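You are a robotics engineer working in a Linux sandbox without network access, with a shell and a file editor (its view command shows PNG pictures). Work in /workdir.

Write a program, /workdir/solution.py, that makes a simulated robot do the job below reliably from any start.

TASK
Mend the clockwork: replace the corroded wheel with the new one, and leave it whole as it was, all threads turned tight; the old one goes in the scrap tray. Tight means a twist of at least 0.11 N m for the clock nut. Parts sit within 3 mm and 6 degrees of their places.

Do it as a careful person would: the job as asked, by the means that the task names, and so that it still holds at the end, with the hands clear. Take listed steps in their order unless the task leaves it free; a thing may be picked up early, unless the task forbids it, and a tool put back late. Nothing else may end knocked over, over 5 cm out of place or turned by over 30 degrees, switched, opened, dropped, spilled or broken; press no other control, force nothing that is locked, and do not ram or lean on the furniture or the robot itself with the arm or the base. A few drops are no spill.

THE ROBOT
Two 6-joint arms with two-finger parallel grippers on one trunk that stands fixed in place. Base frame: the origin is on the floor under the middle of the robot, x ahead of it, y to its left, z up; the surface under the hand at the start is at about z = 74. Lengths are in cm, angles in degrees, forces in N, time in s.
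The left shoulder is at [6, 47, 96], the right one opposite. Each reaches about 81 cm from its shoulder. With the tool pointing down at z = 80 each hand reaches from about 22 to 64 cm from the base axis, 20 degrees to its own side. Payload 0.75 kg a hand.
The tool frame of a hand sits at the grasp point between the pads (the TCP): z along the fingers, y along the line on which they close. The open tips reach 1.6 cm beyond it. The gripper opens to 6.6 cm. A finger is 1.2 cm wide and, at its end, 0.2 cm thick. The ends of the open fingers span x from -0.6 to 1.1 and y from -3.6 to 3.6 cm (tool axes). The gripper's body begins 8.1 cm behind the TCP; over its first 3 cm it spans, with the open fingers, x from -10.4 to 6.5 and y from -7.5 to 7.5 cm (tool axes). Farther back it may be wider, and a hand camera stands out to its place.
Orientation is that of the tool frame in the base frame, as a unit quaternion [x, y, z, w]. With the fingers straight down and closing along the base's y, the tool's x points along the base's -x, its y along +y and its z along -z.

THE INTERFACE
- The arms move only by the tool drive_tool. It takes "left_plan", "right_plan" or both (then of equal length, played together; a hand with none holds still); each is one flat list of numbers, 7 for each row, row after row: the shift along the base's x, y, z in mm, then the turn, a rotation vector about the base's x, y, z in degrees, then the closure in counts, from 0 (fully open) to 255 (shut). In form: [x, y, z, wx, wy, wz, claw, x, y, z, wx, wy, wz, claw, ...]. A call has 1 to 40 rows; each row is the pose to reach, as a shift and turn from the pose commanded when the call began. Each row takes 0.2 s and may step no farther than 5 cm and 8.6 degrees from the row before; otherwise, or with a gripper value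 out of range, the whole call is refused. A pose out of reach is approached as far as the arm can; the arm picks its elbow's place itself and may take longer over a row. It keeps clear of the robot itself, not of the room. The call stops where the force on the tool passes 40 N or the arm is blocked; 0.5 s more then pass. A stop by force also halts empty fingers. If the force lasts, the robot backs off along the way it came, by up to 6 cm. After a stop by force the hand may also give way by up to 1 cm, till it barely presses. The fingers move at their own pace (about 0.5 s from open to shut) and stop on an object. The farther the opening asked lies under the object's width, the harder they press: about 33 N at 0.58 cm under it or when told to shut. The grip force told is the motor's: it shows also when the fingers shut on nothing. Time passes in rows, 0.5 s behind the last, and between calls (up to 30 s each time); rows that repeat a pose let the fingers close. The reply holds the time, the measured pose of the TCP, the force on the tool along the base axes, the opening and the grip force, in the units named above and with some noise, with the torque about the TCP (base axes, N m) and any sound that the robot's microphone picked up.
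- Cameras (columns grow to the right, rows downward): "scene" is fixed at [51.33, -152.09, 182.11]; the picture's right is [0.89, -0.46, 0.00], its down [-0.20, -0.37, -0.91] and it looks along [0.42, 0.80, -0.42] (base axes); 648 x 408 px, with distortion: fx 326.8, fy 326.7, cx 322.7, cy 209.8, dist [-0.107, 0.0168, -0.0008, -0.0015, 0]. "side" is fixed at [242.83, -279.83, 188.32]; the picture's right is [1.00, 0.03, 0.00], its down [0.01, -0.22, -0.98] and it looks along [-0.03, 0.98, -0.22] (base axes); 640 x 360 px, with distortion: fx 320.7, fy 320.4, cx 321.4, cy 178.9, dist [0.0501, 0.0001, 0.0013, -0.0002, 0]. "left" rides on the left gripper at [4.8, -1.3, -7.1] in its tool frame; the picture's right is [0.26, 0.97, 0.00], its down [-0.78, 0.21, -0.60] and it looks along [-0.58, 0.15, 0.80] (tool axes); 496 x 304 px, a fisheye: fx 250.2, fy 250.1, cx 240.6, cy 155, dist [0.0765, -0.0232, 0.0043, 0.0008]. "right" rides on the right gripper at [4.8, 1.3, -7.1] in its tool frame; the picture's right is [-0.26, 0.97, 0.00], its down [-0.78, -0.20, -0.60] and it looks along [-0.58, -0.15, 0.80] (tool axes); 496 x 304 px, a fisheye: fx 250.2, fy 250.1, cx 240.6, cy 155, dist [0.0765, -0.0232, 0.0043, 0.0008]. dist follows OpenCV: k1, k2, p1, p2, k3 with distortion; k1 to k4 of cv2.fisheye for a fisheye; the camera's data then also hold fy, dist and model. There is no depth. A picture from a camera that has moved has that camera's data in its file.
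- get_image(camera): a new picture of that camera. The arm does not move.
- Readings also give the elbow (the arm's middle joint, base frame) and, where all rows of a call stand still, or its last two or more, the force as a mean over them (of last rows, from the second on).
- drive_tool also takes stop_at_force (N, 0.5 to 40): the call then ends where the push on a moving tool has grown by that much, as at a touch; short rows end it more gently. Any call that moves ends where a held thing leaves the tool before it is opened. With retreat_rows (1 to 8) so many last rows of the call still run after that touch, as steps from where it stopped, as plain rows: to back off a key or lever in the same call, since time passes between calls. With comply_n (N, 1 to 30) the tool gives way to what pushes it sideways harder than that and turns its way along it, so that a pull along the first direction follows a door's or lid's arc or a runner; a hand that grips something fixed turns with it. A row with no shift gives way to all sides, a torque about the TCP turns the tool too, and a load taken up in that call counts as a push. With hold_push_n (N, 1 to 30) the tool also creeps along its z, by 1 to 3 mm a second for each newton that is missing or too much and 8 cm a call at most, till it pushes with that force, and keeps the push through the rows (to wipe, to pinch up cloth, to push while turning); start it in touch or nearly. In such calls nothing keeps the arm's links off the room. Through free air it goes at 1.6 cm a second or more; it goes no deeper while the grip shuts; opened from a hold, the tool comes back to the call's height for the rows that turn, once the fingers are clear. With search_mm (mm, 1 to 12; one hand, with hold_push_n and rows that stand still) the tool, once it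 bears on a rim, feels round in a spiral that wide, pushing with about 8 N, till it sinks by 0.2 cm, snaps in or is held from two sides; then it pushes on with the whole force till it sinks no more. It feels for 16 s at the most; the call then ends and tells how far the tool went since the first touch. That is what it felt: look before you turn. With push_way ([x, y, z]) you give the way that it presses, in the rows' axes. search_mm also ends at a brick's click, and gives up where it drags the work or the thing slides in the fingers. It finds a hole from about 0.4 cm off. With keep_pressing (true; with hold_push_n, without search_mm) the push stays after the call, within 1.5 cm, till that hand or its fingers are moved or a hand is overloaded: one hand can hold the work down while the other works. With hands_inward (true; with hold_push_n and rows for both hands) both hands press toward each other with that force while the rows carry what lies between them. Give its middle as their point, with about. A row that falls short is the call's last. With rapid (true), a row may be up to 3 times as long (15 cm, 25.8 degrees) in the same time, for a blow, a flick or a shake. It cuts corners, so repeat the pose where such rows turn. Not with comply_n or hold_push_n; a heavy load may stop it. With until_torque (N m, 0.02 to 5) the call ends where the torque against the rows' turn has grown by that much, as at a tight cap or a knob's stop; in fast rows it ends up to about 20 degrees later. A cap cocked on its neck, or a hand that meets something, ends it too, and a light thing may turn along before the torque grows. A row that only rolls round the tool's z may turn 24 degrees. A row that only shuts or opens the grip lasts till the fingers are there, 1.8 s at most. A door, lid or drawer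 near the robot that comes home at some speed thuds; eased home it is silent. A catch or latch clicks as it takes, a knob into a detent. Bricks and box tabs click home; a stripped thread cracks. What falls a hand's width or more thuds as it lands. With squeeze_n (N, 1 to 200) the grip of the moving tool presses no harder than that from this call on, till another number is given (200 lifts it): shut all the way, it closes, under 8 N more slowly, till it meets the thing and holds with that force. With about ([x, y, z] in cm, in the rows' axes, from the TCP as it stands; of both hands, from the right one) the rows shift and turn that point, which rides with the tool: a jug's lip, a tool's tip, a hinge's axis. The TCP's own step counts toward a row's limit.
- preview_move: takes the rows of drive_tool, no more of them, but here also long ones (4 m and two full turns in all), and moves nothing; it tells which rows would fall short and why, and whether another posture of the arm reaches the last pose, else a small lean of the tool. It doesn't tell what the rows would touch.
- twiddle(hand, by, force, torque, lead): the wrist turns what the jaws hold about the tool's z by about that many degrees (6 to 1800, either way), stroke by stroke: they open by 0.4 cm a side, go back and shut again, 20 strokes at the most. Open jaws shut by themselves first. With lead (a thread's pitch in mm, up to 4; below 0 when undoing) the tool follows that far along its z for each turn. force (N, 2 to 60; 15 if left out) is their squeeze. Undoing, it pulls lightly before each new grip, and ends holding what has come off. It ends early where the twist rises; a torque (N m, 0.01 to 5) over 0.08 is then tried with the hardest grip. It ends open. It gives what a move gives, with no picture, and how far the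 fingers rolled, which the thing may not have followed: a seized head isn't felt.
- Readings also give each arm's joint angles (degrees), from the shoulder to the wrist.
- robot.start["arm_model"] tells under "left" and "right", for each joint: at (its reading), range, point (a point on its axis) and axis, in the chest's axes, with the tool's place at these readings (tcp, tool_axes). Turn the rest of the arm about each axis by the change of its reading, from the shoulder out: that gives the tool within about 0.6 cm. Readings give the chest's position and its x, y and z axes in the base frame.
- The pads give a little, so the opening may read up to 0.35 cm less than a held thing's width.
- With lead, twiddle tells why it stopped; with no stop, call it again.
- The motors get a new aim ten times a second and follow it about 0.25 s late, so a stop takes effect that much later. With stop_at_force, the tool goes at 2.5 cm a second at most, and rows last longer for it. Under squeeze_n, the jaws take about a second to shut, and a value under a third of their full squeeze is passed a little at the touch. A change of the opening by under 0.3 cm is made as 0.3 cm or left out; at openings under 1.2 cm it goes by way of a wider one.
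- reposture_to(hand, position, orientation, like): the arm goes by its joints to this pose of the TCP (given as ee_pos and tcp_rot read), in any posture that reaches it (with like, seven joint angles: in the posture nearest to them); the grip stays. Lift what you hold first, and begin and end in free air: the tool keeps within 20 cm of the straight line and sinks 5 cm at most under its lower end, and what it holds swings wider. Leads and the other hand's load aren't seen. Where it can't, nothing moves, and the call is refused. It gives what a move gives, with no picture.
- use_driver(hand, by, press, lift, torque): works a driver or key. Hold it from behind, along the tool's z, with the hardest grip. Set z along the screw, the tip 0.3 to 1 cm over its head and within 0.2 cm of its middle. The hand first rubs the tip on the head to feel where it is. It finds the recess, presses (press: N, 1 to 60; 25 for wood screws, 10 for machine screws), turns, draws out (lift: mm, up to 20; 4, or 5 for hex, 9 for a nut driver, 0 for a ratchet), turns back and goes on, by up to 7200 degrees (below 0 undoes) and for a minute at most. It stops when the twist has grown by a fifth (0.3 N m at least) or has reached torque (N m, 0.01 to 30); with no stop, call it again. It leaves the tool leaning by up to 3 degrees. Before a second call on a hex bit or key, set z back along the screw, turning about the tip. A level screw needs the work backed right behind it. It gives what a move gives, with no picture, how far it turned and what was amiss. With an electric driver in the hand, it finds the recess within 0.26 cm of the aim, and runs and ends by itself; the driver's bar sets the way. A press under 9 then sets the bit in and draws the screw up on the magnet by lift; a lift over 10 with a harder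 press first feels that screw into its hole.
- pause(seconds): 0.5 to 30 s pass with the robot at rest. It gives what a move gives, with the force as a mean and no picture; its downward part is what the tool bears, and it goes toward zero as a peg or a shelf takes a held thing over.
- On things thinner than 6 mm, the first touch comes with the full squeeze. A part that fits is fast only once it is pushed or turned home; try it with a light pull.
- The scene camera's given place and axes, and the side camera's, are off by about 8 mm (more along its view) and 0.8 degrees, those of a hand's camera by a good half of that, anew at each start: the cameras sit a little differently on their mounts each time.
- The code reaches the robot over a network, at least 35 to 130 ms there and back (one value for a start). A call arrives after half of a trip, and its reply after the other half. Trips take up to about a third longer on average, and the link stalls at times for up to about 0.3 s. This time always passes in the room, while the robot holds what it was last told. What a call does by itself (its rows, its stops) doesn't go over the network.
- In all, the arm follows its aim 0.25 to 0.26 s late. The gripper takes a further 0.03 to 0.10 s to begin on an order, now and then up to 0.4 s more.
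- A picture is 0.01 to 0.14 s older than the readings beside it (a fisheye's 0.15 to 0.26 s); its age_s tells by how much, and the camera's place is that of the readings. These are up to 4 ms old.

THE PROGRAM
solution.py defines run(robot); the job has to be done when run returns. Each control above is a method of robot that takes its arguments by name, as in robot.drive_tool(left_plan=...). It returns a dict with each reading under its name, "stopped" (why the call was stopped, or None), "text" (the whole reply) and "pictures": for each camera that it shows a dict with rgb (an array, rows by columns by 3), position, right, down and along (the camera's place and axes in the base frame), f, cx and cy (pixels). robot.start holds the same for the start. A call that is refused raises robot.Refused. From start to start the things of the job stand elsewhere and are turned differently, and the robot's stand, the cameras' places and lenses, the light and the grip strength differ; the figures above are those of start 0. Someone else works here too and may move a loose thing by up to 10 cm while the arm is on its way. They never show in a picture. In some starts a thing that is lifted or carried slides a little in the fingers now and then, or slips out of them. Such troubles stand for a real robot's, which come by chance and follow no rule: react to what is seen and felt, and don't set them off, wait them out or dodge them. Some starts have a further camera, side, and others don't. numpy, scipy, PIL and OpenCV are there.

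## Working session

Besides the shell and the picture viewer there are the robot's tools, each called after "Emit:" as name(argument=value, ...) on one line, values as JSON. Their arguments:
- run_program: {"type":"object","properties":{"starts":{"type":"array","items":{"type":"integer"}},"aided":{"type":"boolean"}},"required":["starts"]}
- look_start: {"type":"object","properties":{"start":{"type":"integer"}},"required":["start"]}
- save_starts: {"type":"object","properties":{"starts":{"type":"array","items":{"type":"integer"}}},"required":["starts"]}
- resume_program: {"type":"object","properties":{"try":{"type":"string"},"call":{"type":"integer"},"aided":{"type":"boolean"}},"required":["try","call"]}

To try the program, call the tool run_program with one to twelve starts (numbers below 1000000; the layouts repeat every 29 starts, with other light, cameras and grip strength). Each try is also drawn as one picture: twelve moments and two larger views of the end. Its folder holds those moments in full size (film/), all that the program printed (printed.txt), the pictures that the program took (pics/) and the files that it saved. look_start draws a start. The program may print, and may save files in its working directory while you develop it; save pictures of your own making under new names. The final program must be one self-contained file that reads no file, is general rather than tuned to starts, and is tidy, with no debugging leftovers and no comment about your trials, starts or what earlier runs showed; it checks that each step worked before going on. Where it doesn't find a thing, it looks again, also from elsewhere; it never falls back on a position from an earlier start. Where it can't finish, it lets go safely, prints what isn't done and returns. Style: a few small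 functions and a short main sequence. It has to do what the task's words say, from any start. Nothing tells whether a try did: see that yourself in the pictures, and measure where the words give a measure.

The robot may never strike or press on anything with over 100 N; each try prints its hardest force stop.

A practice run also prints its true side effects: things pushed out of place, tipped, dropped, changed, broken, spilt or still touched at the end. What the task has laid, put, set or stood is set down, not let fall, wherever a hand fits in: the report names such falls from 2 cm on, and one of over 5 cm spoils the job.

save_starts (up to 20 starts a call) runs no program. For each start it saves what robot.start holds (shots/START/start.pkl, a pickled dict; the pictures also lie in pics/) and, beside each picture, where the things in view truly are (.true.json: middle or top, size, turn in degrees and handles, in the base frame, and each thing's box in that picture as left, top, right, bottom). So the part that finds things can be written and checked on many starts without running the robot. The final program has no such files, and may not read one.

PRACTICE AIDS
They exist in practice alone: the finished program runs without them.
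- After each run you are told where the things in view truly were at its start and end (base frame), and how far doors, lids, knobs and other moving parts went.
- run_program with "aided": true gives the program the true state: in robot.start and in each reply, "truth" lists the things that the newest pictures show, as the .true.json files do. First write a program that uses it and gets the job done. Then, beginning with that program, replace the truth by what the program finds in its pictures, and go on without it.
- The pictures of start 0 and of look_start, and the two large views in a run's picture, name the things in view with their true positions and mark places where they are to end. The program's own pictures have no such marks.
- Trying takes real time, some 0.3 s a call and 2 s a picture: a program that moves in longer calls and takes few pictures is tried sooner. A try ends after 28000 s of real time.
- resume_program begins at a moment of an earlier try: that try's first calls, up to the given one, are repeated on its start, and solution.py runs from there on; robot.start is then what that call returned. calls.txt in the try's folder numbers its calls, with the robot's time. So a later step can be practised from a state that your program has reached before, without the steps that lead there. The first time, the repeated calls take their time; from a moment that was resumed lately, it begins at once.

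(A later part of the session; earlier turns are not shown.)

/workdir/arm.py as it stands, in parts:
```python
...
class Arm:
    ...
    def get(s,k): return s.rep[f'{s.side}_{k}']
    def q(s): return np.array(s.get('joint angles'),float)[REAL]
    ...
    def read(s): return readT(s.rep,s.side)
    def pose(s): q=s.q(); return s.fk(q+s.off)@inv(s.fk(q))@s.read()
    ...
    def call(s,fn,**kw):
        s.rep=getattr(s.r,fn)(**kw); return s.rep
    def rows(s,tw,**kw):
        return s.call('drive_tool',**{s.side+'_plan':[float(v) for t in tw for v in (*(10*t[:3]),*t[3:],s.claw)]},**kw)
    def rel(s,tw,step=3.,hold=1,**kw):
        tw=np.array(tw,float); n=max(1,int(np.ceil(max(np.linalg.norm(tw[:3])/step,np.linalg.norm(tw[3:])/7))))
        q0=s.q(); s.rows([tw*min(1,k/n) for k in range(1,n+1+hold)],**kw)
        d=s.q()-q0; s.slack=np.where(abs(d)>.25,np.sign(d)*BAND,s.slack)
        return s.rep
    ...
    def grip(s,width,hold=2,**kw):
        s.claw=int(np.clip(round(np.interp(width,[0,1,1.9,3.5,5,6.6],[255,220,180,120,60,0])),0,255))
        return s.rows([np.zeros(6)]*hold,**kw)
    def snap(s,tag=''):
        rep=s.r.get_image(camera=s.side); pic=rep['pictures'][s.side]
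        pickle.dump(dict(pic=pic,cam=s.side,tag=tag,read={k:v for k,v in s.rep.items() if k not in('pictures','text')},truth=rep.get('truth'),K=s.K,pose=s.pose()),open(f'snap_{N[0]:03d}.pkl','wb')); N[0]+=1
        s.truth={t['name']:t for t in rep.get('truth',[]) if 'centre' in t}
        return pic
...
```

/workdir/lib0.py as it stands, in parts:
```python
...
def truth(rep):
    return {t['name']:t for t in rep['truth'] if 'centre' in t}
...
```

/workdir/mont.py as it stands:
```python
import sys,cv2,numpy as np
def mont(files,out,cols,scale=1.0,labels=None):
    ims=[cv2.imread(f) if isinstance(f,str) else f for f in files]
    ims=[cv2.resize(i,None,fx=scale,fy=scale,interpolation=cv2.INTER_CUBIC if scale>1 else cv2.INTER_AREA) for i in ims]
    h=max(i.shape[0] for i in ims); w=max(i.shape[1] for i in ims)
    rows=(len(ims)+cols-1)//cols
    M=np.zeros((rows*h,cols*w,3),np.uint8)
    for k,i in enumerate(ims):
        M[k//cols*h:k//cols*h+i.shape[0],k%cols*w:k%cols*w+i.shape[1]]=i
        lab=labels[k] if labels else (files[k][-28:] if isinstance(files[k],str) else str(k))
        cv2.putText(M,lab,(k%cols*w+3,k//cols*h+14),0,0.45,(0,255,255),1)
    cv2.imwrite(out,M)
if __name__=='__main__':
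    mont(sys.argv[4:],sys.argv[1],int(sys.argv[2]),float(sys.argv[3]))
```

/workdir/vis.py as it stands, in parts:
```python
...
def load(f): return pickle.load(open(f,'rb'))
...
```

Emit:
run_program(starts=[3], aided=true)

```text
start 3: the program crashed; ended at 0 s after 0 calls; force stops 0; side effects: none; picture: runs/007_start3/film.png
truly, at the start (base frame, cm): clock movement middle [43.0, -9.1, 80.8], turned -108.0 degrees; hour wheel middle [43.0, -9.1, 83.3], turned -108.0 degrees; new wheel middle [37.1, 14.3, 74.9], turned -37.0 degrees; dial ring middle [43.6, -9.3, 83.2], turned -108.0 degrees; minute hand middle [46.1, -10.1, 85.8], turned -108.0 degrees; hour hand middle [45.2, -9.8, 84.7], turned -108.0 degrees; clock nut middle [43.0, -9.1, 87.1], turned -108.0 degrees; corroded wheel middle [41.1, -5.4, 81.7], turned -108.0 degrees; scrap tray top [52.0, -36.0, 74.4], turned -90.0 degrees; scrap tray middle [52.0, -36.0, 75.2], turned -90.0 degrees
truly, at the end (base frame, cm): clock movement middle [43.0, -9.1, 80.8], turned -108.0 degrees; hour wheel middle [43.0, -9.1, 83.3], turned -108.0 degrees; new wheel middle [37.1, 14.3, 74.9], turned -37.0 degrees; dial ring middle [43.6, -9.3, 83.2], turned -108.0 degrees; minute hand middle [46.1, -10.1, 85.8], turned -108.0 degrees; hour hand middle [45.2, -9.8, 84.7], turned -108.0 degrees; clock nut middle [43.0, -9.1, 87.1], turned -108.0 degrees; corroded wheel middle [41.1, -5.4, 81.7], turned -108.0 degrees; scrap tray top [52.0, -36.0, 74.4], turned -90.0 degrees; scrap tray middle [52.0, -36.0, 75.2], turned -90.0 degrees
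Traceback (most recent call last):
  File "solution.py", line 2, in <module>
    from arm import *
  File "/workdir/arm.py", line 3, in <module>
    import ba3, ba4
  File "/workdir/ba4.py", line 6, in <module>
    FP,FX=load('ba3.pkl')
          ~~~~^^^^^^^^^^^
  File "/workdir/vis.py", line 27, in load
    def load(f): return pickle.load(open(f,'rb'))
                                    ~~~~^^^^^^^^
FileNotFoundError: [Errno 2] No such file or directory: 'ba3.pkl'
```

```bash
cd /workdir && sed -i "s#load('ba3.pkl')#load('/workdir/ba3.pkl')#" ba4.py
```

```text
(no output)
```

Emit:
run_program(starts=[3], aided=true)

```text
start 3: the program ran to its end; ended at 217 s after 48 calls; force stops 0; side effects: none; picture: runs/008_start3/film.png
truly, at the start (base frame, cm): clock movement middle [43.0, -9.1, 80.8], turned -108.0 degrees; hour wheel middle [43.0, -9.1, 83.3], turned -108.0 degrees; new wheel middle [37.1, 14.3, 74.9], turned -37.0 degrees; dial ring middle [43.6, -9.3, 83.2], turned -108.0 degrees; minute hand middle [46.1, -10.1, 85.8], turned -108.0 degrees; hour hand middle [45.2, -9.8, 84.7], turned -108.0 degrees; clock nut middle [43.0, -9.1, 87.1], turned -108.0 degrees; corroded wheel middle [41.1, -5.4, 81.7], turned -108.0 degrees; scrap tray top [52.0, -36.0, 74.4], turned -90.0 degrees; scrap tray middle [52.0, -36.0, 75.2], turned -90.0 degrees
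truly, at the end (base frame, cm): clock movement middle [43.0, -9.1, 80.8], turned -108.0 degrees; hour wheel middle [43.0, -9.1, 83.3], turned -108.0 degrees; new wheel middle [37.1, 14.3, 74.9], turned -37.0 degrees; dial ring middle [43.6, -9.3, 83.2], turned -108.0 degrees; minute hand middle [46.1, -10.2, 85.8], turned -108.0 degrees; hour hand middle [45.2, -9.8, 84.7], turned -108.0 degrees; clock nut middle [43.0, -9.1, 87.2], turned -70.0 degrees; corroded wheel middle [41.1, -5.4, 81.7], turned -108.0 degrees; scrap tray top [52.0, -36.0, 74.4], turned -90.0 degrees; scrap tray middle [52.0, -36.0, 75.2], turned -90.0 degrees; leaflet middle [71.3, -25.0, 87.3], turned -92.0 degrees
 1.5], 'yaw': 49.0, 'tilt': 0, 'foot_top_z': [86.4, 87.9]}}
clock: 142.9
left_ee_pos: [30.04, 29.41, 106.19]
left_tcp_rot: [0.003, 1.0, 0.005, -0.006]
left_ft_force: [-0.1, -0.9, -0.2]
left_mean force: [-0.08, -0.02, 0.15]
left_wrist_torque: [0.06, 0.03, 0.01]
left_gripper_width: 6.59
left_grip_force: 0.1
left_joint angles: [36.2, -11.0, 0.0, 101.8, 0.0, 90.1, 35.9]
left_elbow: [6.11, 46.91, 126.6]
right_ee_pos: [43.05, -9.2, 88.75]
right_tcp_rot: [0.981, 0.189, -0.007, 0.038]
right_ft_force: [-0.7, -0.7, -0.6]
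right_mean force: [-2.02, -2.13, -0.58]
right_wrist_torque: [-0.01, 0.0, 0.0]
right_gripper_width: 6.59
right_grip_force: 0.1
right_joint angles: [46.7, 42.2, 0.0, 58.5, -3.1, 82.5, -154.7]
right_elbow: [22.81, -29.11, 114.18]
chest position: [0.0, -0.0, 96.01]
chest axes: [[1.0, 0.0, 0.0], [0.0, 1.0, 0.0], [0.0, 0.0, 1.0]]
head pan, tilt: [1.2, 46.1]
fingers rolled: -239.0
strokes: 3
tw pos [42.67 -8.39 88.66] F [-0.7, -0.7, -0.6] T [-0.01, 0.0, 0.0] w 6.59 0.1 None
{'minute hand': {'name': 'minute hand', 'centre': [46.2, -10.0, 85.8], 'size': [1.8, 8.4, 1.0], 'yaw': -105.0, 'tilt': 1, 'foot_top_z': [85.2, 86.4]}, 'clock nut': {'name': 'clock nut', 'centre': [43.0, -9.1, 87.2], 'size': [2.1, 2.2, 1.5], 'yaw': -69.0, 'tilt': 0, 'foot_top_z': [86.4, 87.9]}}
clock: 216.5
left_ee_pos: [30.04, 29.41, 106.19]
left_tcp_rot: [0.003, 1.0, 0.005, -0.006]
left_ft_force: [0.7, -0.4, 0.0]
left_mean force: [-0.14, 0.08, 0.23]
left_wrist_torque: [0.03, -0.01, -0.02]
left_gripper_width: 6.59
left_grip_force: 0.0
left_joint angles: [36.2, -11.0, 0.0, 101.8, 0.0, 90.1, 35.9]
left_elbow: [6.11, 46.91, 126.6]
right_ee_pos: [43.08, -9.12, 88.34]
right_tcp_rot: [0.99, -0.139, 0.009, 0.037]
right_ft_force: [0.4, 0.0, -0.5]
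right_mean force: [0.76, 0.83, -0.23]
right_wrist_torque: [0.01, 0.0, 0.03]
right_gripper_width: 6.59
right_grip_force: 0.0
right_joint angles: [46.8, 42.4, 0.0, 59.0, -3.4, 81.6, -116.7]
right_elbow: [22.79, -29.0, 114.19]
chest position: [0.0, -0.0, 96.01]
chest axes: [[1.0, 0.0, 0.0], [0.0, 1.0, 0.0], [0.0, 0.0, 1.0]]
head pan, tilt: [1.2, 46.1]
fingers rolled: -360.0
strokes: 4
tw pos [42.7  -8.32 88.25] F [0.4, 0.0, -0.5] T [0.01, 0.0, 0.03] w 6.59 0.0 None
{'minute hand': {'name': 'minute hand', 'centre': [46.1, -10.2, 85.8], 'size': [1.8, 8.4, 1.0], 'yaw': -108.0, 'tilt': 2, 'foot_top_z': [85.1, 86.4]}, 'clock nut': {'name': 'clock nut', 'centre': [43.0, -9.1, 87.2], 'size': [2.1, 2.2, 1.5], 'yaw': -70.0, 'tilt': 0, 'foot_top_z': [86.5, 88.0]}}
```

```bash
cd /workdir && grep -v '^left_\|^chest\|^head' runs/008_start3/printed.txt | head -120; cat runs/008_start3/calls.txt | tail -12; cat sm.py; ls runs/008_start3
```

```text
mount [ 0.42  0.27  0.21  0.25 -0.44 -0.56] 0.15 0.95
clock fit 297 0.19 [ 0.61 -0.99 -0.07 -2.44 -1.23  1.16]
clock fit 259 0.32 [-0.05 -0.14 -0.05 -0.02  0.03 -0.24]
clock fit 296 0.34 [-0.27  0.09 -0.25 -0.01  0.15  0.05]
clock fit 222 0.14 [ 0.09 -0.03  0.05  0.11  0.21  0.17]
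clock fit 309 0.24 [-0.05  0.22  0.04  0.39  0.02  0.13]
clock fit 279 0.17 [ 0.08  0.05 -0.02 -0.06 -0.06  0.2 ]
offsets [  -0.01    0.09   -0.07    2.42   -0.91    0.64   42.83   -8.34 -107.85] 0.9252840751149942
 err [ 1.61  3.17 -3.51  1.46 -2.07 -0.36]
   dq [ 1.27  6.69 -4.74  0.   -4.57  1.58] got [ 1.25  6.38 -3.89  0.09 -5.32  1.52] rev [ 0.   0.   0.   0.  -0.3  0. ]
 err [ 0.25  0.13  0.29 -0.59 -0.14 -0.05]
   dq [ 0.    0.   -0.61 -0.27  0.    0.  ] got [-0.04  0.13 -0.68 -0.65  0.2  -0.11] rev [ 0.   0.   0.  -0.3  0.   0. ]
 err [-0.09  0.16  0.06 -0.4   0.57 -0.21]
   dq [ 0.    0.    0.    0.51 -0.16  0.  ] got [ 0.09  0.09 -0.29  0.55 -0.27  0.26] rev [ 0.   0.   0.   0.3 -0.3  0. ]
 err [-0.04 -0.18 -0.01 -1.12  0.5   0.05]
   dq [ 0.    0.    0.   -0.29  0.46  0.  ] got [-0.05 -0.04  0.06 -0.11  0.03 -0.14] rev [ 0.   0.   0.  -0.3  0.3  0. ]
 err [-0.08 -0.1  -0.02 -1.01  0.55 -0.06]
   dq [0.   0.   0.   0.   0.37 0.  ] got [-0.    0.02 -0.02 -0.15  0.82  0.11] rev [0. 0. 0. 0. 0. 0.]
 err [ 0.07  0.14 -0.01 -0.32  0.1   0.03]
   dq [ 0.    0.    0.    0.12 -0.43  0.  ] got [ 0.03  0.04 -0.18  0.12 -1.02  0.02] rev [ 0.   0.   0.   0.3 -0.3  0. ]
 err [-0.18 -0.22 -0.08 -1.25  0.82  0.05]
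   dq [ 0.    0.    0.   -0.07  0.82  0.  ] got [ 0.02 -0.01  0.04 -0.03  1.36 -0.  ] rev [ 0.   0.   0.  -0.3  0.3  0. ]
 err [ 0.16  0.13 -0.07 -0.23 -0.12  0.02]
   dq [ 0.    0.    0.   -0.09 -0.58  0.  ] got [-0.02  0.08 -0.1  -0.08 -0.44  0.  ] rev [ 0.   0.   0.   0.  -0.3  0. ]
[ 0.    0.02 -0.05 -0.52  0.26  0.03]
clock fit 209 0.18 [ 0.03  0.06 -0.04 -0.03  0.07  0.03]
 err [ 0.05  0.09 -2.78 -0.55  0.33  0.06]
   dq [ 0.    2.98  0.    0.07 -1.02  0.  ] got [-0.03  2.78  0.09  0.21 -1.48  0.02] rev [0.   0.12 0.   0.3  0.   0.  ]
 err [-0.03 -0.07 -0.14  0.32 -0.79  0.15]
   dq [ 0.    0.    0.   -0.07  0.19  0.  ] got [ 0.02  0.11  0.04 -0.34  0.25 -0.02] rev [ 0.   0.   0.  -0.3  0.3  0. ]
 err [-0.02  0.08 -0.02  0.83 -0.82  0.04]
   dq [ 0.    0.    0.    0.19 -0.13  0.  ] got [-0.01  0.01 -0.09  0.64 -0.18 -0.02] rev [ 0.   0.   0.   0.3 -0.3  0. ]
 err [ 0.06 -0.14 -0.06  0.2  -1.09  0.15]
   dq [ 0.    0.    0.   -0.41  0.17  0.  ] got [ 0.04 -0.05  0.12 -0.75  0.25  0.07] rev [ 0.   0.   0.  -0.3  0.3  0. ]
 err [-0.01  0.11 -0.05  0.94 -0.77  0.04]
   dq [ 0.    0.    0.    0.23 -0.22  0.  ] got [ 0.06  0.12 -0.17  0.    0.05  0.06] rev [ 0.   0.   0.   0.3 -0.3  0. ]
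 err [ 0.    0.04 -0.02  0.94 -0.78  0.04]
   dq [ 0.    0.    0.    0.08 -0.1   0.  ] got [-0.02 -0.06  0.09  0.39 -0.57 -0.08] rev [0. 0. 0. 0. 0. 0.]
 err [-0.03 -0.16 -0.02  0.28 -0.68  0.05]
   dq [ 0.    0.    0.   -0.25  0.38  0.  ] got [ 0.01 -0.09  0.17 -0.3   0.67  0.06] rev [ 0.   0.   0.  -0.3  0.3  0. ]
 err [ 0.11  0.12 -0.03  1.03 -0.99  0.03]
   dq [ 0.    0.    0.    0.   -0.48  0.  ] got [-0.    0.13 -0.21 -0.29 -0.3   0.01] rev [ 0.   0.   0.   0.  -0.3  0. ]
[-0.09  0.06 -0.    0.96 -0.52 -0.01]
clock fit 187 0.24 [ 0.01 -0.02 -0.03 -0.03 -0.11  0.11]
 err [-0.11  0.05 -0.03  0.93 -0.63  0.11]
   dq [ 0.    0.    0.    0.33  0.09 -0.17] got [-0.03 -0.05  0.1   0.37 -0.08  0.06] rev [0.  0.  0.  0.3 0.3 0. ]
 err [-0.03 -0.01 -0.03  0.66 -0.87  0.26]
[-0.03 -0.01 -0.03  0.66 -0.87  0.26]
before pos [42.88 -8.27 88.26] F [-0.7, -0.6, 0.4] T [-0.02, -0.06, -0.03] w 3.59 0.1 None
grip pos [42.9  -8.29 88.27] F [-2.6, -3.0, 0.0] T [0.02, -0.06, -0.02] w 2.07 14.4 None
clock: 80.5
right_ee_pos: [43.02, -9.31, 88.52]
right_tcp_rot: [0.933, 0.359, -0.013, 0.033]
right_ft_force: [4.2, 4.2, 3.8]
right_wrist_torque: [0.07, 0.19, -0.1]
right_gripper_width: 2.07
right_grip_force: 23.0
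right_joint angles: [46.6, 41.7, 0.0, 59.8, -2.8, 81.4, -175.0]
right_elbow: [22.79, -29.31, 114.41]
fingers rolled: -164.0
strokes: 5
stopped: the arm has no room for the strokes
tw pos [42.65 -8.5  88.43] F [4.2, 4.2, 3.8] T [0.07, 0.19, -0.1] w 2.07 23.0 the arm has no room for the strokes
{'minute hand': {'name': 'minute hand', 'centre': [46.2, -9.9, 85.8], 'size': [1.8, 8.4, 1.0], 'yaw': -103.0, 'tilt': 0, 'foot_top_z': [85.3, 86.4]}, 'clock nut': {'name': 'clock nut', 'centre': [43.0, -9.1, 87.1], 'size': [2.1, 2.2, 1.5], 'yaw': 49.0, 'tilt': 0, 'foot_top_z': [86.4, 87.9]}}
clock: 142.9
right_ee_pos: [43.05, -9.2, 88.75]
right_tcp_rot: [0.981, 0.189, -0.007, 0.038]
right_ft_force: [-0.7, -0.7, -0.6]
right_mean force: [-2.02, -2.13, -0.58]
right_wrist_torque: [-0.01, 0.0, 0.0]
right_gripper_width: 6.59
right_grip_force: 0.1
right_joint angles: [46.7, 42.2, 0.0, 58.5, -3.1, 82.5, -154.7]
right_elbow: [22.81, -29.11, 114.18]
fingers rolled: -239.0
strokes: 3
tw pos [42.67 -8.39 88.66] F [-0.7, -0.7, -0.6] T [-0.01, 0.0, 0.0] w 6.59 0.1 None
{'minute hand': {'name': 'minute hand', 'centre': [46.2, -10.0, 85.8], 'size': [1.8, 8.4, 1.0], 'yaw': -105.0, 'tilt': 1, 'foot_top_z': [85.2, 86.4]}, 'clock nut': {'name': 'clock nut', 'centre': [43.0, -9.1, 87.2], 'size': [2.1, 2.2, 1.5], 'yaw': -69.0, 'tilt': 0, 'foot_top_z': [86.4, 87.9]}}
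clock: 216.5
right_ee_pos: [43.08, -9.12, 88.34]
right_tcp_rot: [0.99, -0.139, 0.009, 0.037]
right_ft_force: [0.4, 0.0, -0.5]
right_mean force: [0.76, 0.83, -0.23]
right_wrist_torque: [0.01, 0.0, 0.03]
right_gripper_width: 6.59
right_grip_force: 0.0
right_joint angles: [46.8, 42.4, 0.0, 59.0, -3.4, 81.6, -116.7]
right_elbow: [22.79, -29.0, 114.19]
fingers rolled: -360.0
strokes: 4
tw pos [42.7  -8.32 88.25] F [0.4, 0.0, -0.5] T [0.01, 0.0, 0.03] w 6.59 0.0 None
{'minute hand': {'name': 'minute hand', 'centre': [46.1, -10.2, 85.8], 'size': [1.8, 8.4, 1.0], 'yaw': -108.0, 'tilt': 2, 'foot_top_z': [85.1, 86.4]}, 'clock nut': {'name': 'clock nut', 'centre': [43.0, -9.1, 87.2], 'size': [2.1, 2.2, 1.5], 'yaw': -70.0, 'tilt': 0, 'foot_top_z': [86.5, 88.0]}}
37 43.5 s drive_tool
38 44.5 s drive_tool
39 44.6 s get_image
40 45.7 s drive_tool
41 47.3 s drive_tool
42 47.3 s get_image
43 80.5 s twiddle
44 80.5 s get_image
45 142.9 s twiddle
46 143.0 s get_image
47 216.5 s twiddle
48 216.6 s get_image
import sys,pickle,cv2
from mont import mont
run=sys.argv[1]; cols=int(sys.argv[2]); sc=float(sys.argv[3]); flip='f' in sys.argv
ns=[int(a) for a in sys.argv[4:] if a!='f']
ds=[pickle.load(open(f'{run}/snap_{n:03d}.pkl','rb')) for n in ns]
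mont([(d['pic']['rgb'][::-1,::-1,::-1] if flip else d['pic']['rgb'][...,::-1]).copy() for d in ds],'v/m1.png',cols,sc,[f"{n} {d['tag']}" for n,d in zip(ns,ds)])
calls.txt
film
film.png
pics
printed.txt
snap_000.pkl
snap_001.pkl
snap_002.pkl
snap_003.pkl
snap_004.pkl
snap_005.pkl
snap_006.pkl
snap_007.pkl
snap_008.pkl
snap_009.pkl
snap_010.pkl
snap_011.pkl
snap_012.pkl
snap_013.pkl
snap_014.pkl
solution.py
```

```bash
cd /workdir && python3 sm.py runs/008_start3 2 2 10 11 12 14
```

```text
(no output)
```

View /workdir/v/m1.png

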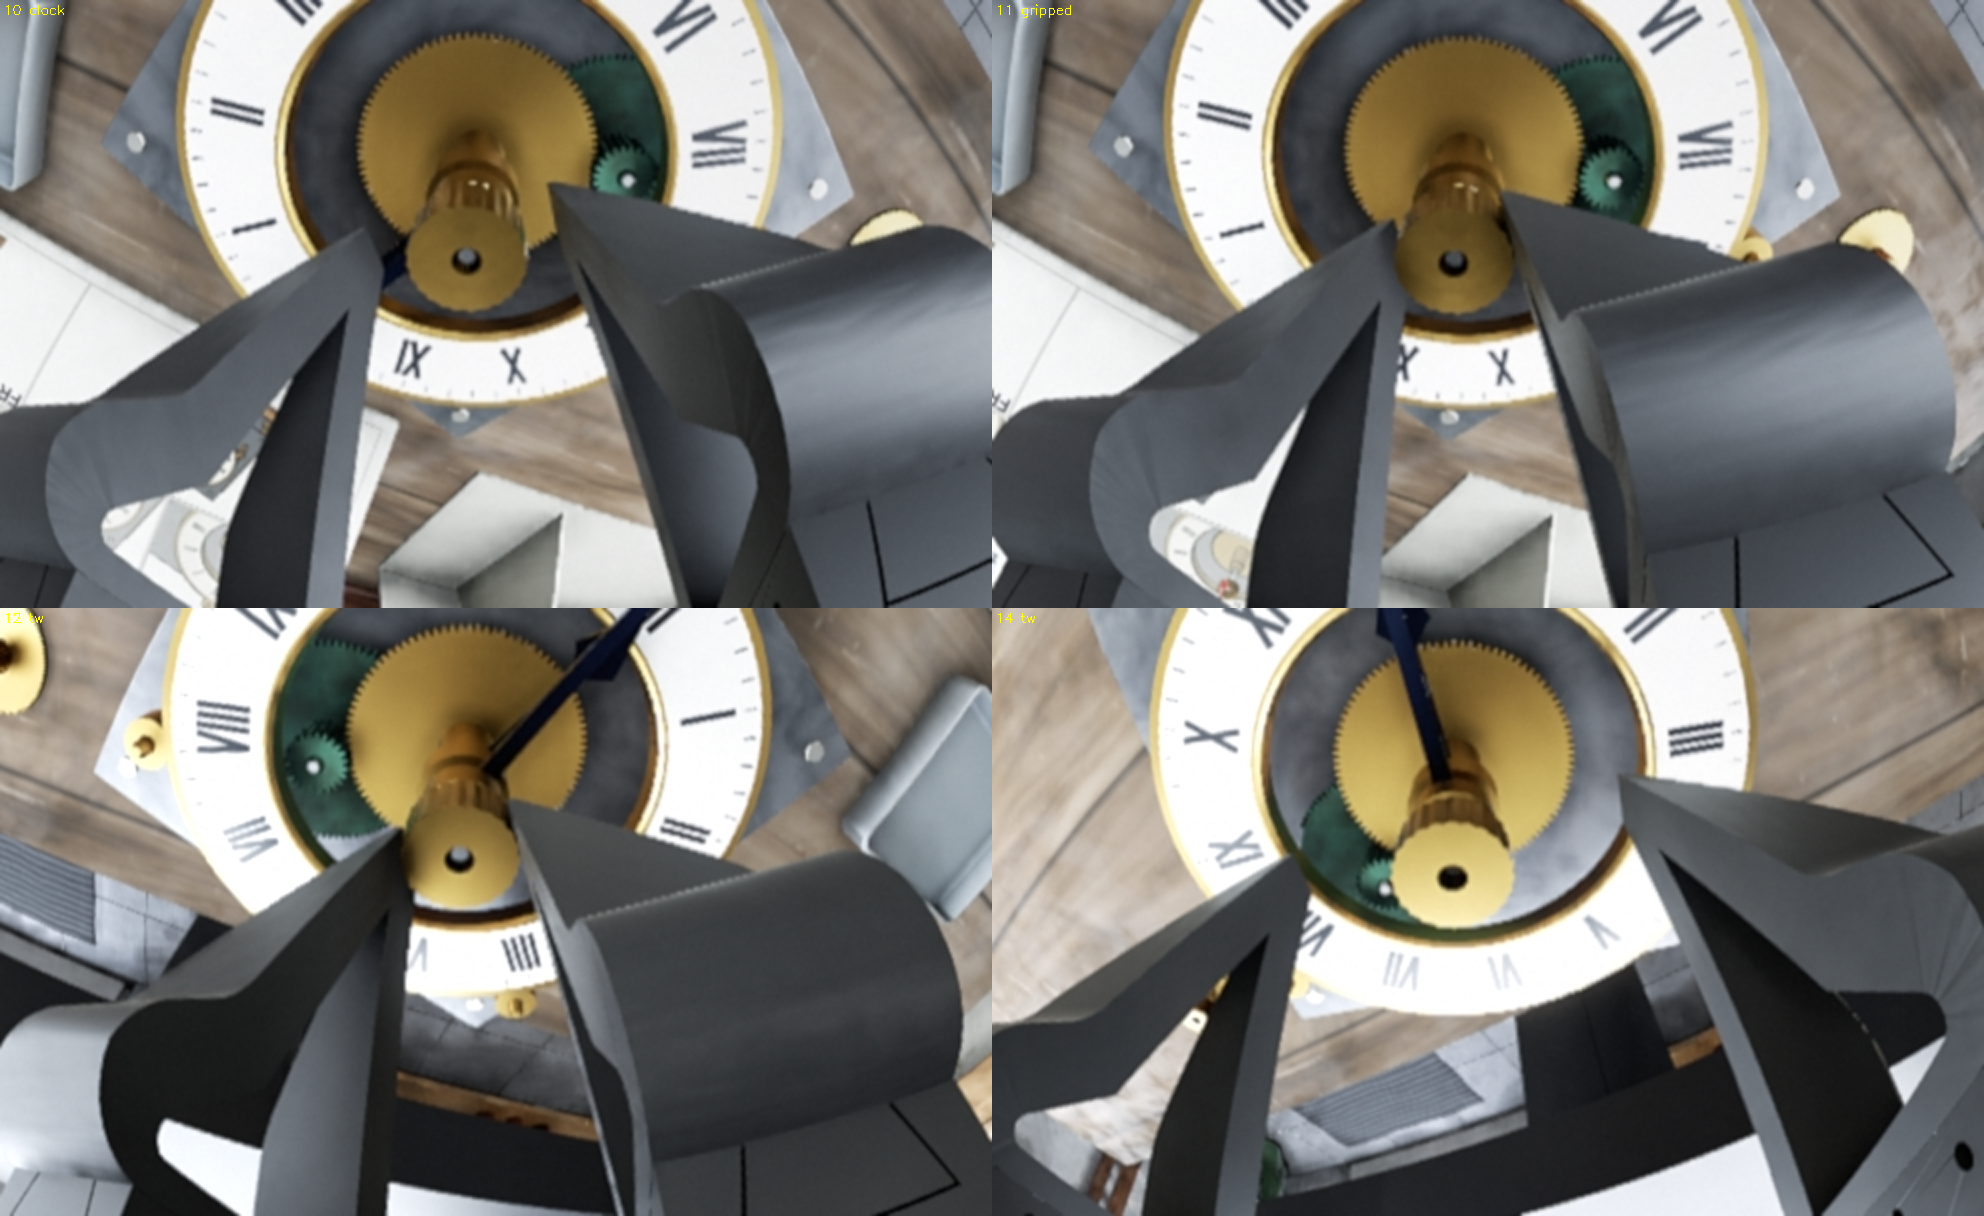

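```bash
cd /workdir && cat >> arm.py <<'E'
def show(a,t=''):
    print(t,'pos',a.pose()[:3,3],'F',a.get('ft_force'),'T',a.get('wrist_torque'),'w',a.get('gripper_width'),a.get('grip_force'),'q6',a.q()[5],a.rep['stopped'],'t',a.rep['clock'])
def tr(a,*names):
    for n in names:
        t=a.truth.get(n)
        print('    ',n,t and (t['centre'],t['yaw'],t['tilt'],t['foot_top_z']))
def resume(robot,f='/workdir/state.pkl'):
    h,C,az,off,K,m,slack=load(f); a=Arm(robot,h); a.off,a.K,a.m,a.slack=off,K,m,slack
    a.claw=255 if a.get('grip_force')>3 else int(np.interp(-a.get('gripper_width'),[-6.6,-5,-3.5,-1.9,-1,0],[0,60,120,180,220,255]))
    return a,C,az
def roll(a,deg,rise=0,rate=20,**kw):
    z=a.read()[:3,2]; n=int(np.ceil(abs(deg)/rate))
    return a.rows([np.r_[0,0,rise*min(1,k/n),-z*deg*min(1,k/n)] for k in range(1,n+2)],**kw)
E
cat > solution.py <<'E'
import sys,time; sys.path.insert(0,'/workdir')
from arm import *
def run(robot):
    a,C,az=resume(robot); print(a.m['range'])
    t0=time.time()
    for k in range(9):
        a.grip(3.2,3); roll(a,a.q()[5]-160); show(a,'back')
        a.grip(0,3,squeeze_n=25); show(a,'grip')
        roll(a,300,.05); show(a,'turned'); a.snap('t'); tr(a,'clock nut','minute hand'); print(time.time()-t0)
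        z0=a.pose()[2,3]; a.rel([0,0,1.6,0,0,0]); show(a,'pull'); 
        if a.pose()[2,3]-z0>.6: a.snap('t'); tr(a,'clock nut','minute hand'); break
        a.rel([0,0,-1.6,0,0,0]); show(a,'down')
E
```

```text
(no output)
```

Emit:
resume_program(try="008_start3", call=41, aided=true)

```text
start 3: the program ran to its end; ended at 93 s after 28 calls; force stops 0; side effects: none; picture: runs/009_start3/film.png
truly, at the start (base frame, cm): clock movement middle [43.0, -9.1, 80.8], turned -108.0 degrees; hour wheel middle [43.0, -9.1, 83.3], turned -108.0 degrees; new wheel middle [37.1, 14.3, 74.9], turned -37.0 degrees; dial ring middle [43.6, -9.3, 83.2], turned -108.0 degrees; minute hand middle [46.1, -10.1, 85.8], turned -108.0 degrees; hour hand middle [45.2, -9.8, 84.7], turned -108.0 degrees; clock nut middle [43.0, -9.1, 87.1], turned -108.0 degrees; corroded wheel middle [41.1, -5.4, 81.7], turned -108.0 degrees; scrap tray top [52.0, -36.0, 74.4], turned -90.0 degrees; scrap tray middle [52.0, -36.0, 75.2], turned -90.0 degrees
truly, at the end (base frame, cm): clock movement middle [42.3, -9.8, 80.8], turned -109.0 degrees; hour wheel middle [42.3, -9.7, 83.3], turned -109.0 degrees; new wheel middle [37.1, 14.3, 74.9], turned -37.0 degrees; dial ring middle [43.0, -10.0, 83.2], turned -109.0 degrees; minute hand middle [45.5, -10.5, 85.8], turned -103.0 degrees; hour hand middle [44.5, -10.5, 84.7], turned -109.0 degrees; clock nut middle [42.3, -9.8, 87.2], turned -75.0 degrees; corroded wheel middle [40.5, -6.0, 81.7], turned -109.0 degrees; scrap tray top [52.0, -36.0, 74.4], turned -90.0 degrees; scrap tray middle [52.0, -36.0, 75.2], turned -90.0 degrees; leaflet middle [71.3, -25.0, 87.3], turned -92.0 degrees
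09, -0.1] w 2.04 23.6 q6 -138.9 None t 56.4
     clock nut ([43.0, -9.1, 87.1], -157.0, 0, [86.4, 87.9])
     minute hand ([46.2, -9.8, 85.8], -102.0, 0, [85.3, 86.4])
15.930513620376587
pull pos [42.88 -8.29 88.29] F [-0.2, -1.4, -13.3] T [0.38, -0.13, -0.03] w 2.07 22.7 q6 -139.3 None t 57.5
down pos [42.91 -8.29 88.27] F [2.0, 1.2, 6.5] T [0.15, 0.18, 0.01] w 2.04 22.8 q6 -139.3 None t 58.5
back pos [42.36 -7.97 87.09] F [3.7, 4.1, -2.1] T [0.06, 0.02, 0.04] w 3.26 0.1 q6 159.0 None t 63.6
grip pos [42.83 -8.37 87.01] F [6.9, 6.0, -0.6] T [-0.02, 0.02, 0.05] w 1.85 23.1 q6 159.1 None t 65.0
turned pos [43.61 -8.33 86.99] F [13.4, 12.5, -0.1] T [-0.11, 0.01, -0.16] w 1.78 23.3 q6 -139.4 None t 68.8
     clock nut ([43.0, -9.1, 87.2], 159.0, 0, [86.5, 88.0])
     minute hand ([46.1, -10.2, 85.8], -109.0, 2, [85.2, 86.4])
37.48686456680298
pull pos [43.2  -8.66 87.29] F [2.2, -1.3, -22.4] T [0.18, -0.32, -0.06] w 1.85 23.1 q6 -139.7 None t 69.9
down pos [43.23 -8.65 87.28] F [6.7, 4.9, -0.5] T [-0.02, 0.08, -0.03] w 1.85 22.9 q6 -139.7 None t 70.9
back pos [42.62 -8.16 87.04] F [5.6, 5.9, -0.4] T [-0.08, 0.02, 0.05] w 3.26 0.1 q6 158.8 None t 76.1
grip pos [42.69 -8.22 87.07] F [1.6, 2.0, 0.1] T [0.03, -0.01, 0.01] w 1.89 23.4 q6 159.0 None t 77.5
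turned pos [43.62 -8.7  86.98] F [11.2, 8.6, -0.5] T [-0.12, -0.01, -0.14] w 1.55 23.1 q6 -139.7 None t 81.4
     clock nut ([42.6, -9.5, 87.3], 76.0, 0, [86.5, 88.0])
     minute hand ([45.8, -10.3, 85.8], -103.0, 0, [85.3, 86.4])
61.15173673629761
pull pos [43.32 -8.89 87.18] F [3.6, -0.8, -17.1] T [0.22, -0.36, -0.06] w 1.55 23.2 q6 -140.0 None t 82.5
down pos [43.35 -8.89 87.17] F [9.1, 4.9, 0.3] T [0.07, 0.09, -0.03] w 1.55 22.8 q6 -140.0 None t 83.5
back pos [42.74 -8.33 87.06] F [7.2, 7.2, -0.8] T [-0.03, 0.09, 0.04] w 3.15 0.0 q6 158.7 None t 88.7
grip pos [42.49 -8.13 87.05] F [3.7, 4.3, 0.8] T [0.04, -0.04, 0.05] w 1.7 22.9 q6 159.0 None t 90.0
turned pos [41.74 -7.35 88.43] F [1.4, 0.4, 0.3] T [-0.03, 0.02, 0.06] w 0.0 17.9 q6 63.9 stopped in row 5 (right hand): the held thing left the tool; the commanded pose is now the measured one t 92.0
     clock nut ([42.3, -9.8, 87.2], -75.0, 0, [86.5, 88.0])
     minute hand ([45.5, -10.5, 85.8], -103.0, 0, [85.3, 86.3])
86.13549184799194
pull pos [41.67 -7.41 89.69] F [0.2, -0.3, -0.8] T [-0.04, 0.04, 0.04] w 0.0 18.3 q6 64.0 None t 93.1
     clock nut ([42.3, -9.8, 87.2], -75.0, 0, [86.5, 88.0])
     minute hand ([45.5, -10.5, 85.8], -103.0, 0, [85.3, 86.3])
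```

```bash
cd /workdir; cat runs/009*/printed.txt
```

```text
[[-175.0, 175.0], [-104.0, 70.0], [0.0, 0.0], [2.0, 178.0], [-175.0, 175.0], [-105.0, 126.0], [-175.0, 175.0]]
back pos [42.58 -8.16 88.2 ] F [-2.5, -4.1, -0.4] T [-0.01, -0.01, 0.02] w 3.18 0.1 q6 159.5 None t 51.2
grip pos [42.86 -8.27 88.16] F [-1.3, -2.0, 0.7] T [0.03, -0.08, 0.07] w 2.07 22.9 q6 159.7 None t 52.6
turned pos [42.94 -8.29 88.2 ] F [1.9, 1.2, 5.5] T [0.14, 0.09, -0.1] w 2.04 23.6 q6 -138.9 None t 56.4
     clock nut ([43.0, -9.1, 87.1], -157.0, 0, [86.4, 87.9])
     minute hand ([46.2, -9.8, 85.8], -102.0, 0, [85.3, 86.4])
15.930513620376587
pull pos [42.88 -8.29 88.29] F [-0.2, -1.4, -13.3] T [0.38, -0.13, -0.03] w 2.07 22.7 q6 -139.3 None t 57.5
down pos [42.91 -8.29 88.27] F [2.0, 1.2, 6.5] T [0.15, 0.18, 0.01] w 2.04 22.8 q6 -139.3 None t 58.5
back pos [42.36 -7.97 87.09] F [3.7, 4.1, -2.1] T [0.06, 0.02, 0.04] w 3.26 0.1 q6 159.0 None t 63.6
grip pos [42.83 -8.37 87.01] F [6.9, 6.0, -0.6] T [-0.02, 0.02, 0.05] w 1.85 23.1 q6 159.1 None t 65.0
turned pos [43.61 -8.33 86.99] F [13.4, 12.5, -0.1] T [-0.11, 0.01, -0.16] w 1.78 23.3 q6 -139.4 None t 68.8
     clock nut ([43.0, -9.1, 87.2], 159.0, 0, [86.5, 88.0])
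     minute hand ([46.1, -10.2, 85.8], -109.0, 2, [85.2, 86.4])
37.48686456680298
pull pos [43.2  -8.66 87.29] F [2.2, -1.3, -22.4] T [0.18, -0.32, -0.06] w 1.85 23.1 q6 -139.7 None t 69.9
down pos [43.23 -8.65 87.28] F [6.7, 4.9, -0.5] T [-0.02, 0.08, -0.03] w 1.85 22.9 q6 -139.7 None t 70.9
back pos [42.62 -8.16 87.04] F [5.6, 5.9, -0.4] T [-0.08, 0.02, 0.05] w 3.26 0.1 q6 158.8 None t 76.1
grip pos [42.69 -8.22 87.07] F [1.6, 2.0, 0.1] T [0.03, -0.01, 0.01] w 1.89 23.4 q6 159.0 None t 77.5
turned pos [43.62 -8.7  86.98] F [11.2, 8.6, -0.5] T [-0.12, -0.01, -0.14] w 1.55 23.1 q6 -139.7 None t 81.4
     clock nut ([42.6, -9.5, 87.3], 76.0, 0, [86.5, 88.0])
     minute hand ([45.8, -10.3, 85.8], -103.0, 0, [85.3, 86.4])
61.15173673629761
pull pos [43.32 -8.89 87.18] F [3.6, -0.8, -17.1] T [0.22, -0.36, -0.06] w 1.55 23.2 q6 -140.0 None t 82.5
down pos [43.35 -8.89 87.17] F [9.1, 4.9, 0.3] T [0.07, 0.09, -0.03] w 1.55 22.8 q6 -140.0 None t 83.5
back pos [42.74 -8.33 87.06] F [7.2, 7.2, -0.8] T [-0.03, 0.09, 0.04] w 3.15 0.0 q6 158.7 None t 88.7
grip pos [42.49 -8.13 87.05] F [3.7, 4.3, 0.8] T [0.04, -0.04, 0.05] w 1.7 22.9 q6 159.0 None t 90.0
turned pos [41.74 -7.35 88.43] F [1.4, 0.4, 0.3] T [-0.03, 0.02, 0.06] w 0.0 17.9 q6 63.9 stopped in row 5 (right hand): the held thing left the tool; the commanded pose is now the measured one t 92.0
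     clock nut ([42.3, -9.8, 87.2], -75.0, 0, [86.5, 88.0])
     minute hand ([45.5, -10.5, 85.8], -103.0, 0, [85.3, 86.3])
86.13549184799194
pull pos [41.67 -7.41 89.69] F [0.2, -0.3, -0.8] T [-0.04, 0.04, 0.04] w 0.0 18.3 q6 64.0 None t 93.1
     clock nut ([42.3, -9.8, 87.2], -75.0, 0, [86.5, 88.0])
     minute hand ([45.5, -10.5, 85.8], -103.0, 0, [85.3, 86.3])
```

```bash
cd /workdir && python3 - <<'E'
s=open('arm.py').read()
s=s.replace("""        s.rep=getattr(s.r,fn)(**kw); return s.rep""","""        s.rep=getattr(s.r,fn)(**kw)
        x=[l for l in s.rep['text'].split('\\n') if not l.startswith(('left_','right_','chest','head','clock','truth'))]
        if x: print('   >>',fn,' | '.join(x)[:600])
        return s.rep""")
open('arm.py','w').write(s)
E
cat > solution.py <<'E'
import sys,time; sys.path.insert(0,'/workdir')
from arm import *
def run(robot):
    a,C,az=resume(robot)
    t0=time.time()
    for k in range(5):
        a.call('twiddle',hand=a.side,by=-720,force=20,lead=-.5); show(a,'tw'); a.snap('t'); tr(a,'clock nut','minute hand'); print(time.time()-t0)
        if a.get('grip_force')>3: break
E
```

```text
(no output)
```

Emit:
resume_program(try="008_start3", call=47, aided=true)

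```text
start 3: the program ran to its end; ended at 288 s after 2 calls; force stops 0; side effects: hour hand is still touched; hand nut is still touched; picture: runs/010_start3/film.png
truly, at the start (base frame, cm): clock movement middle [43.0, -9.1, 80.8], turned -108.0 degrees; hour wheel middle [43.0, -9.1, 83.3], turned -108.0 degrees; new wheel middle [37.1, 14.3, 74.9], turned -37.0 degrees; dial ring middle [43.6, -9.3, 83.2], turned -108.0 degrees; minute hand middle [46.1, -10.1, 85.8], turned -108.0 degrees; hour hand middle [45.2, -9.8, 84.7], turned -108.0 degrees; clock nut middle [43.0, -9.1, 87.1], turned -108.0 degrees; corroded wheel middle [41.1, -5.4, 81.7], turned -108.0 degrees; scrap tray top [52.0, -36.0, 74.4], turned -90.0 degrees; scrap tray middle [52.0, -36.0, 75.2], turned -90.0 degrees
truly, at the end (base frame, cm): clock movement middle [43.0, -9.1, 80.8], turned -108.0 degrees; hour wheel middle [43.0, -9.1, 83.3], turned -113.0 degrees; new wheel middle [37.1, 14.3, 74.9], turned -37.0 degrees; dial ring middle [43.6, -9.3, 83.2], turned -108.0 degrees; minute hand middle [46.0, -10.4, 85.8], turned -113.0 degrees; hour hand middle [45.1, -9.8, 84.8], turned -106.0 degrees; clock nut middle [43.0, -9.1, 87.3], turned 179.0 degrees; corroded wheel middle [41.1, -5.4, 81.7], turned -108.0 degrees; scrap tray top [52.0, -36.0, 74.4], turned -90.0 degrees; scrap tray middle [52.0, -36.0, 75.2], turned -90.0 degrees; leaflet middle [71.3, -25.0, 87.3], turned -92.0 degrees
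   >> twiddle heard: pop | fingers rolled: -272.0 | strokes: 4 | stopped: it has come off its thread and is still held
tw pos [43.56 -8.44 85.87] F [-0.4, -2.1, 0.5] T [0.34, -0.08, 0.1] w 1.66 20.3 q6 -129.8 it has come off its thread and is still held t 288.1
     clock nut ([43.0, -9.1, 87.3], 179.0, 0, [86.5, 88.0])
     minute hand ([46.0, -10.4, 85.8], -113.0, 1, [85.3, 86.4])
73.53549838066101
```

```bash
cd /workdir && python3 sm.py runs/010_start3 1 2 0; ls runs/010_start3/film
```

```text
00_46s.png
01_46s.png
02_80s.png
03_80s.png
04_143s.png
05_143s.png
06_216s.png
07_216s.png
08_288s.png
09_288s.png
10_288s.png
11_288s.png
```

View /workdir/v/m1.png

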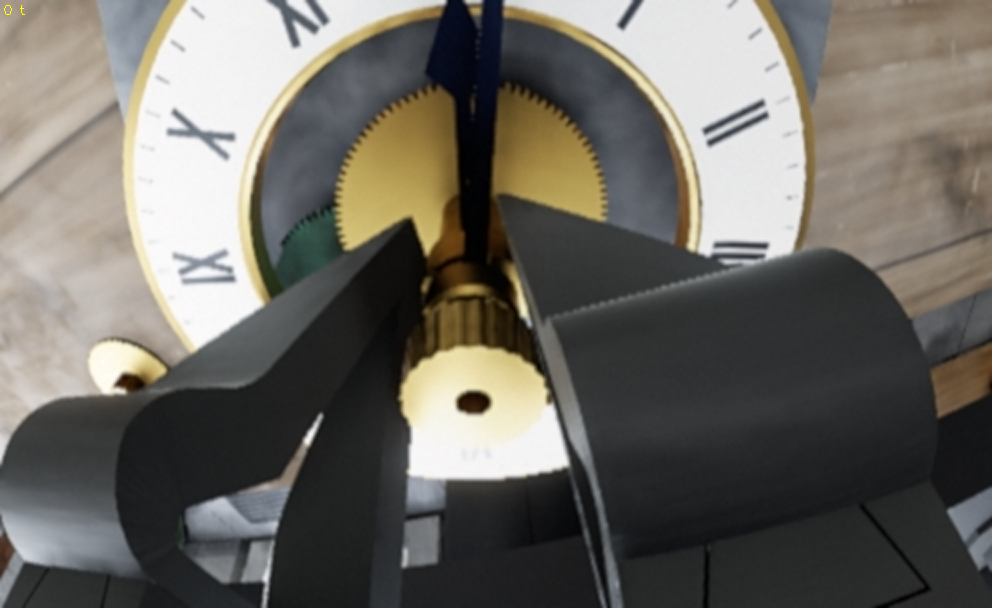

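View /workdir/runs/010_start3/film.png

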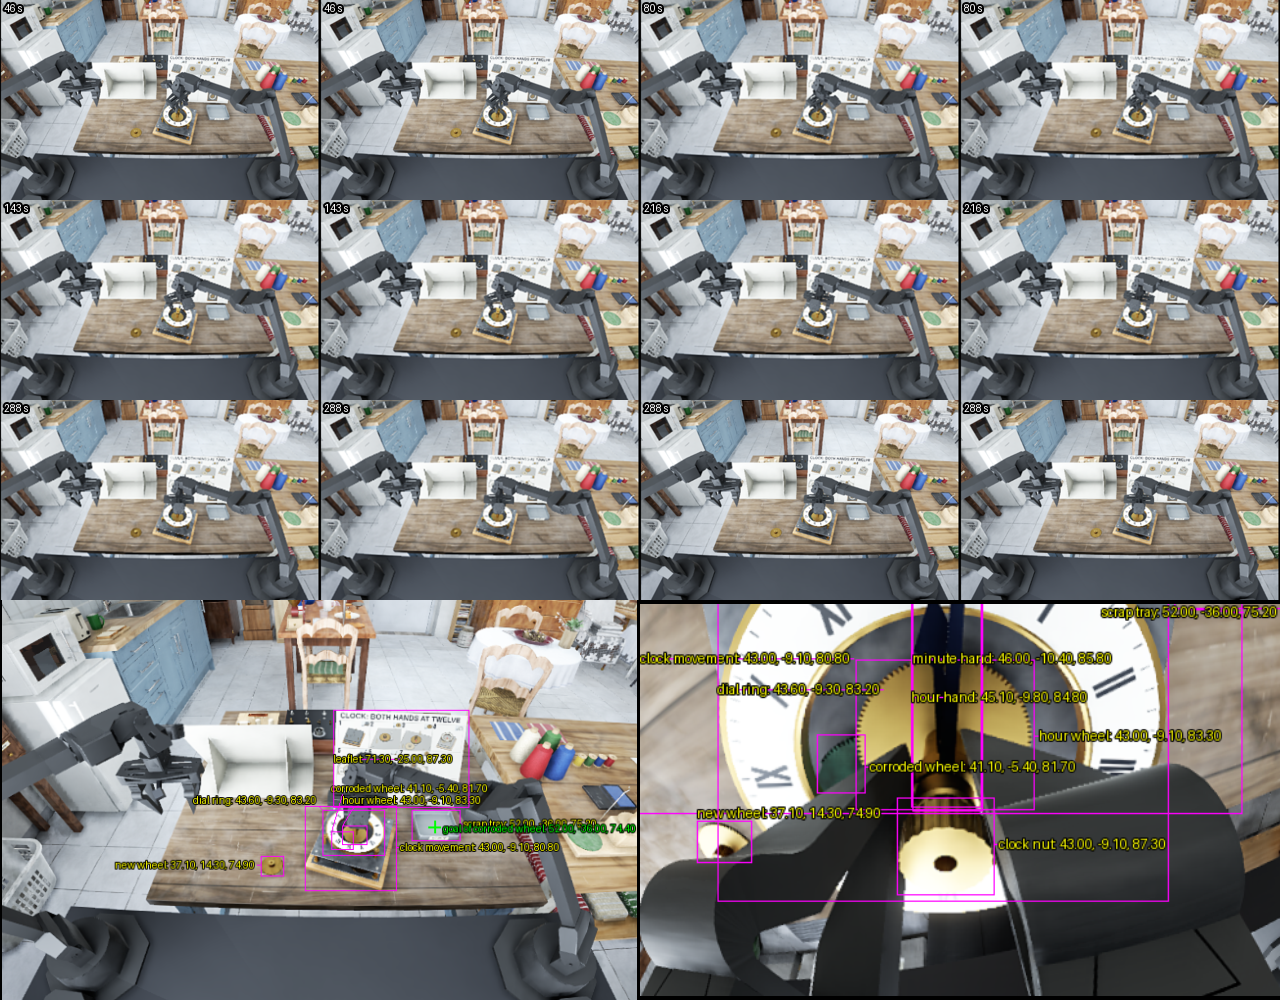

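```bash
cd /workdir && cat > solution.py <<'E'
import sys,time; sys.path.insert(0,'/workdir')
from arm import *
def sh(a,t): print(t,a.read()[:3,3],a.read()[:3,2]*57.3,a.q(),'F',a.get('ft_force'),'T',a.get('wrist_torque'),a.get('gripper_width'))
def run(robot):
    a,C,az=resume(robot)
    print(robot.preview_move(**{a.side+'_plan':[0,0,10,0,0,0,255]}))
    print(robot.preview_move(**{a.side+'_plan':[300,300,10,0,0,0,255]}))
    sh(a,'start')
    a.grip(3.2,3); sh(a,'open')
    for k in range(2): roll(a,-60); sh(a,'back')
    a.grip(0,3,squeeze_n=25); sh(a,'grip')
    for k in range(5): roll(a,60); sh(a,'turn')
    a.grip(3.2,3); sh(a,'open')
    a.rel([0,0,4,0,0,0]); sh(a,'up')
    for k in range(5): roll(a,-60); sh(a,'back')
    for k in range(5): roll(a,60); sh(a,'turn')
    roll(a,-300); sh(a,'back300'); roll(a,300); sh(a,'turn300')
E
```

```text
(no output)
```

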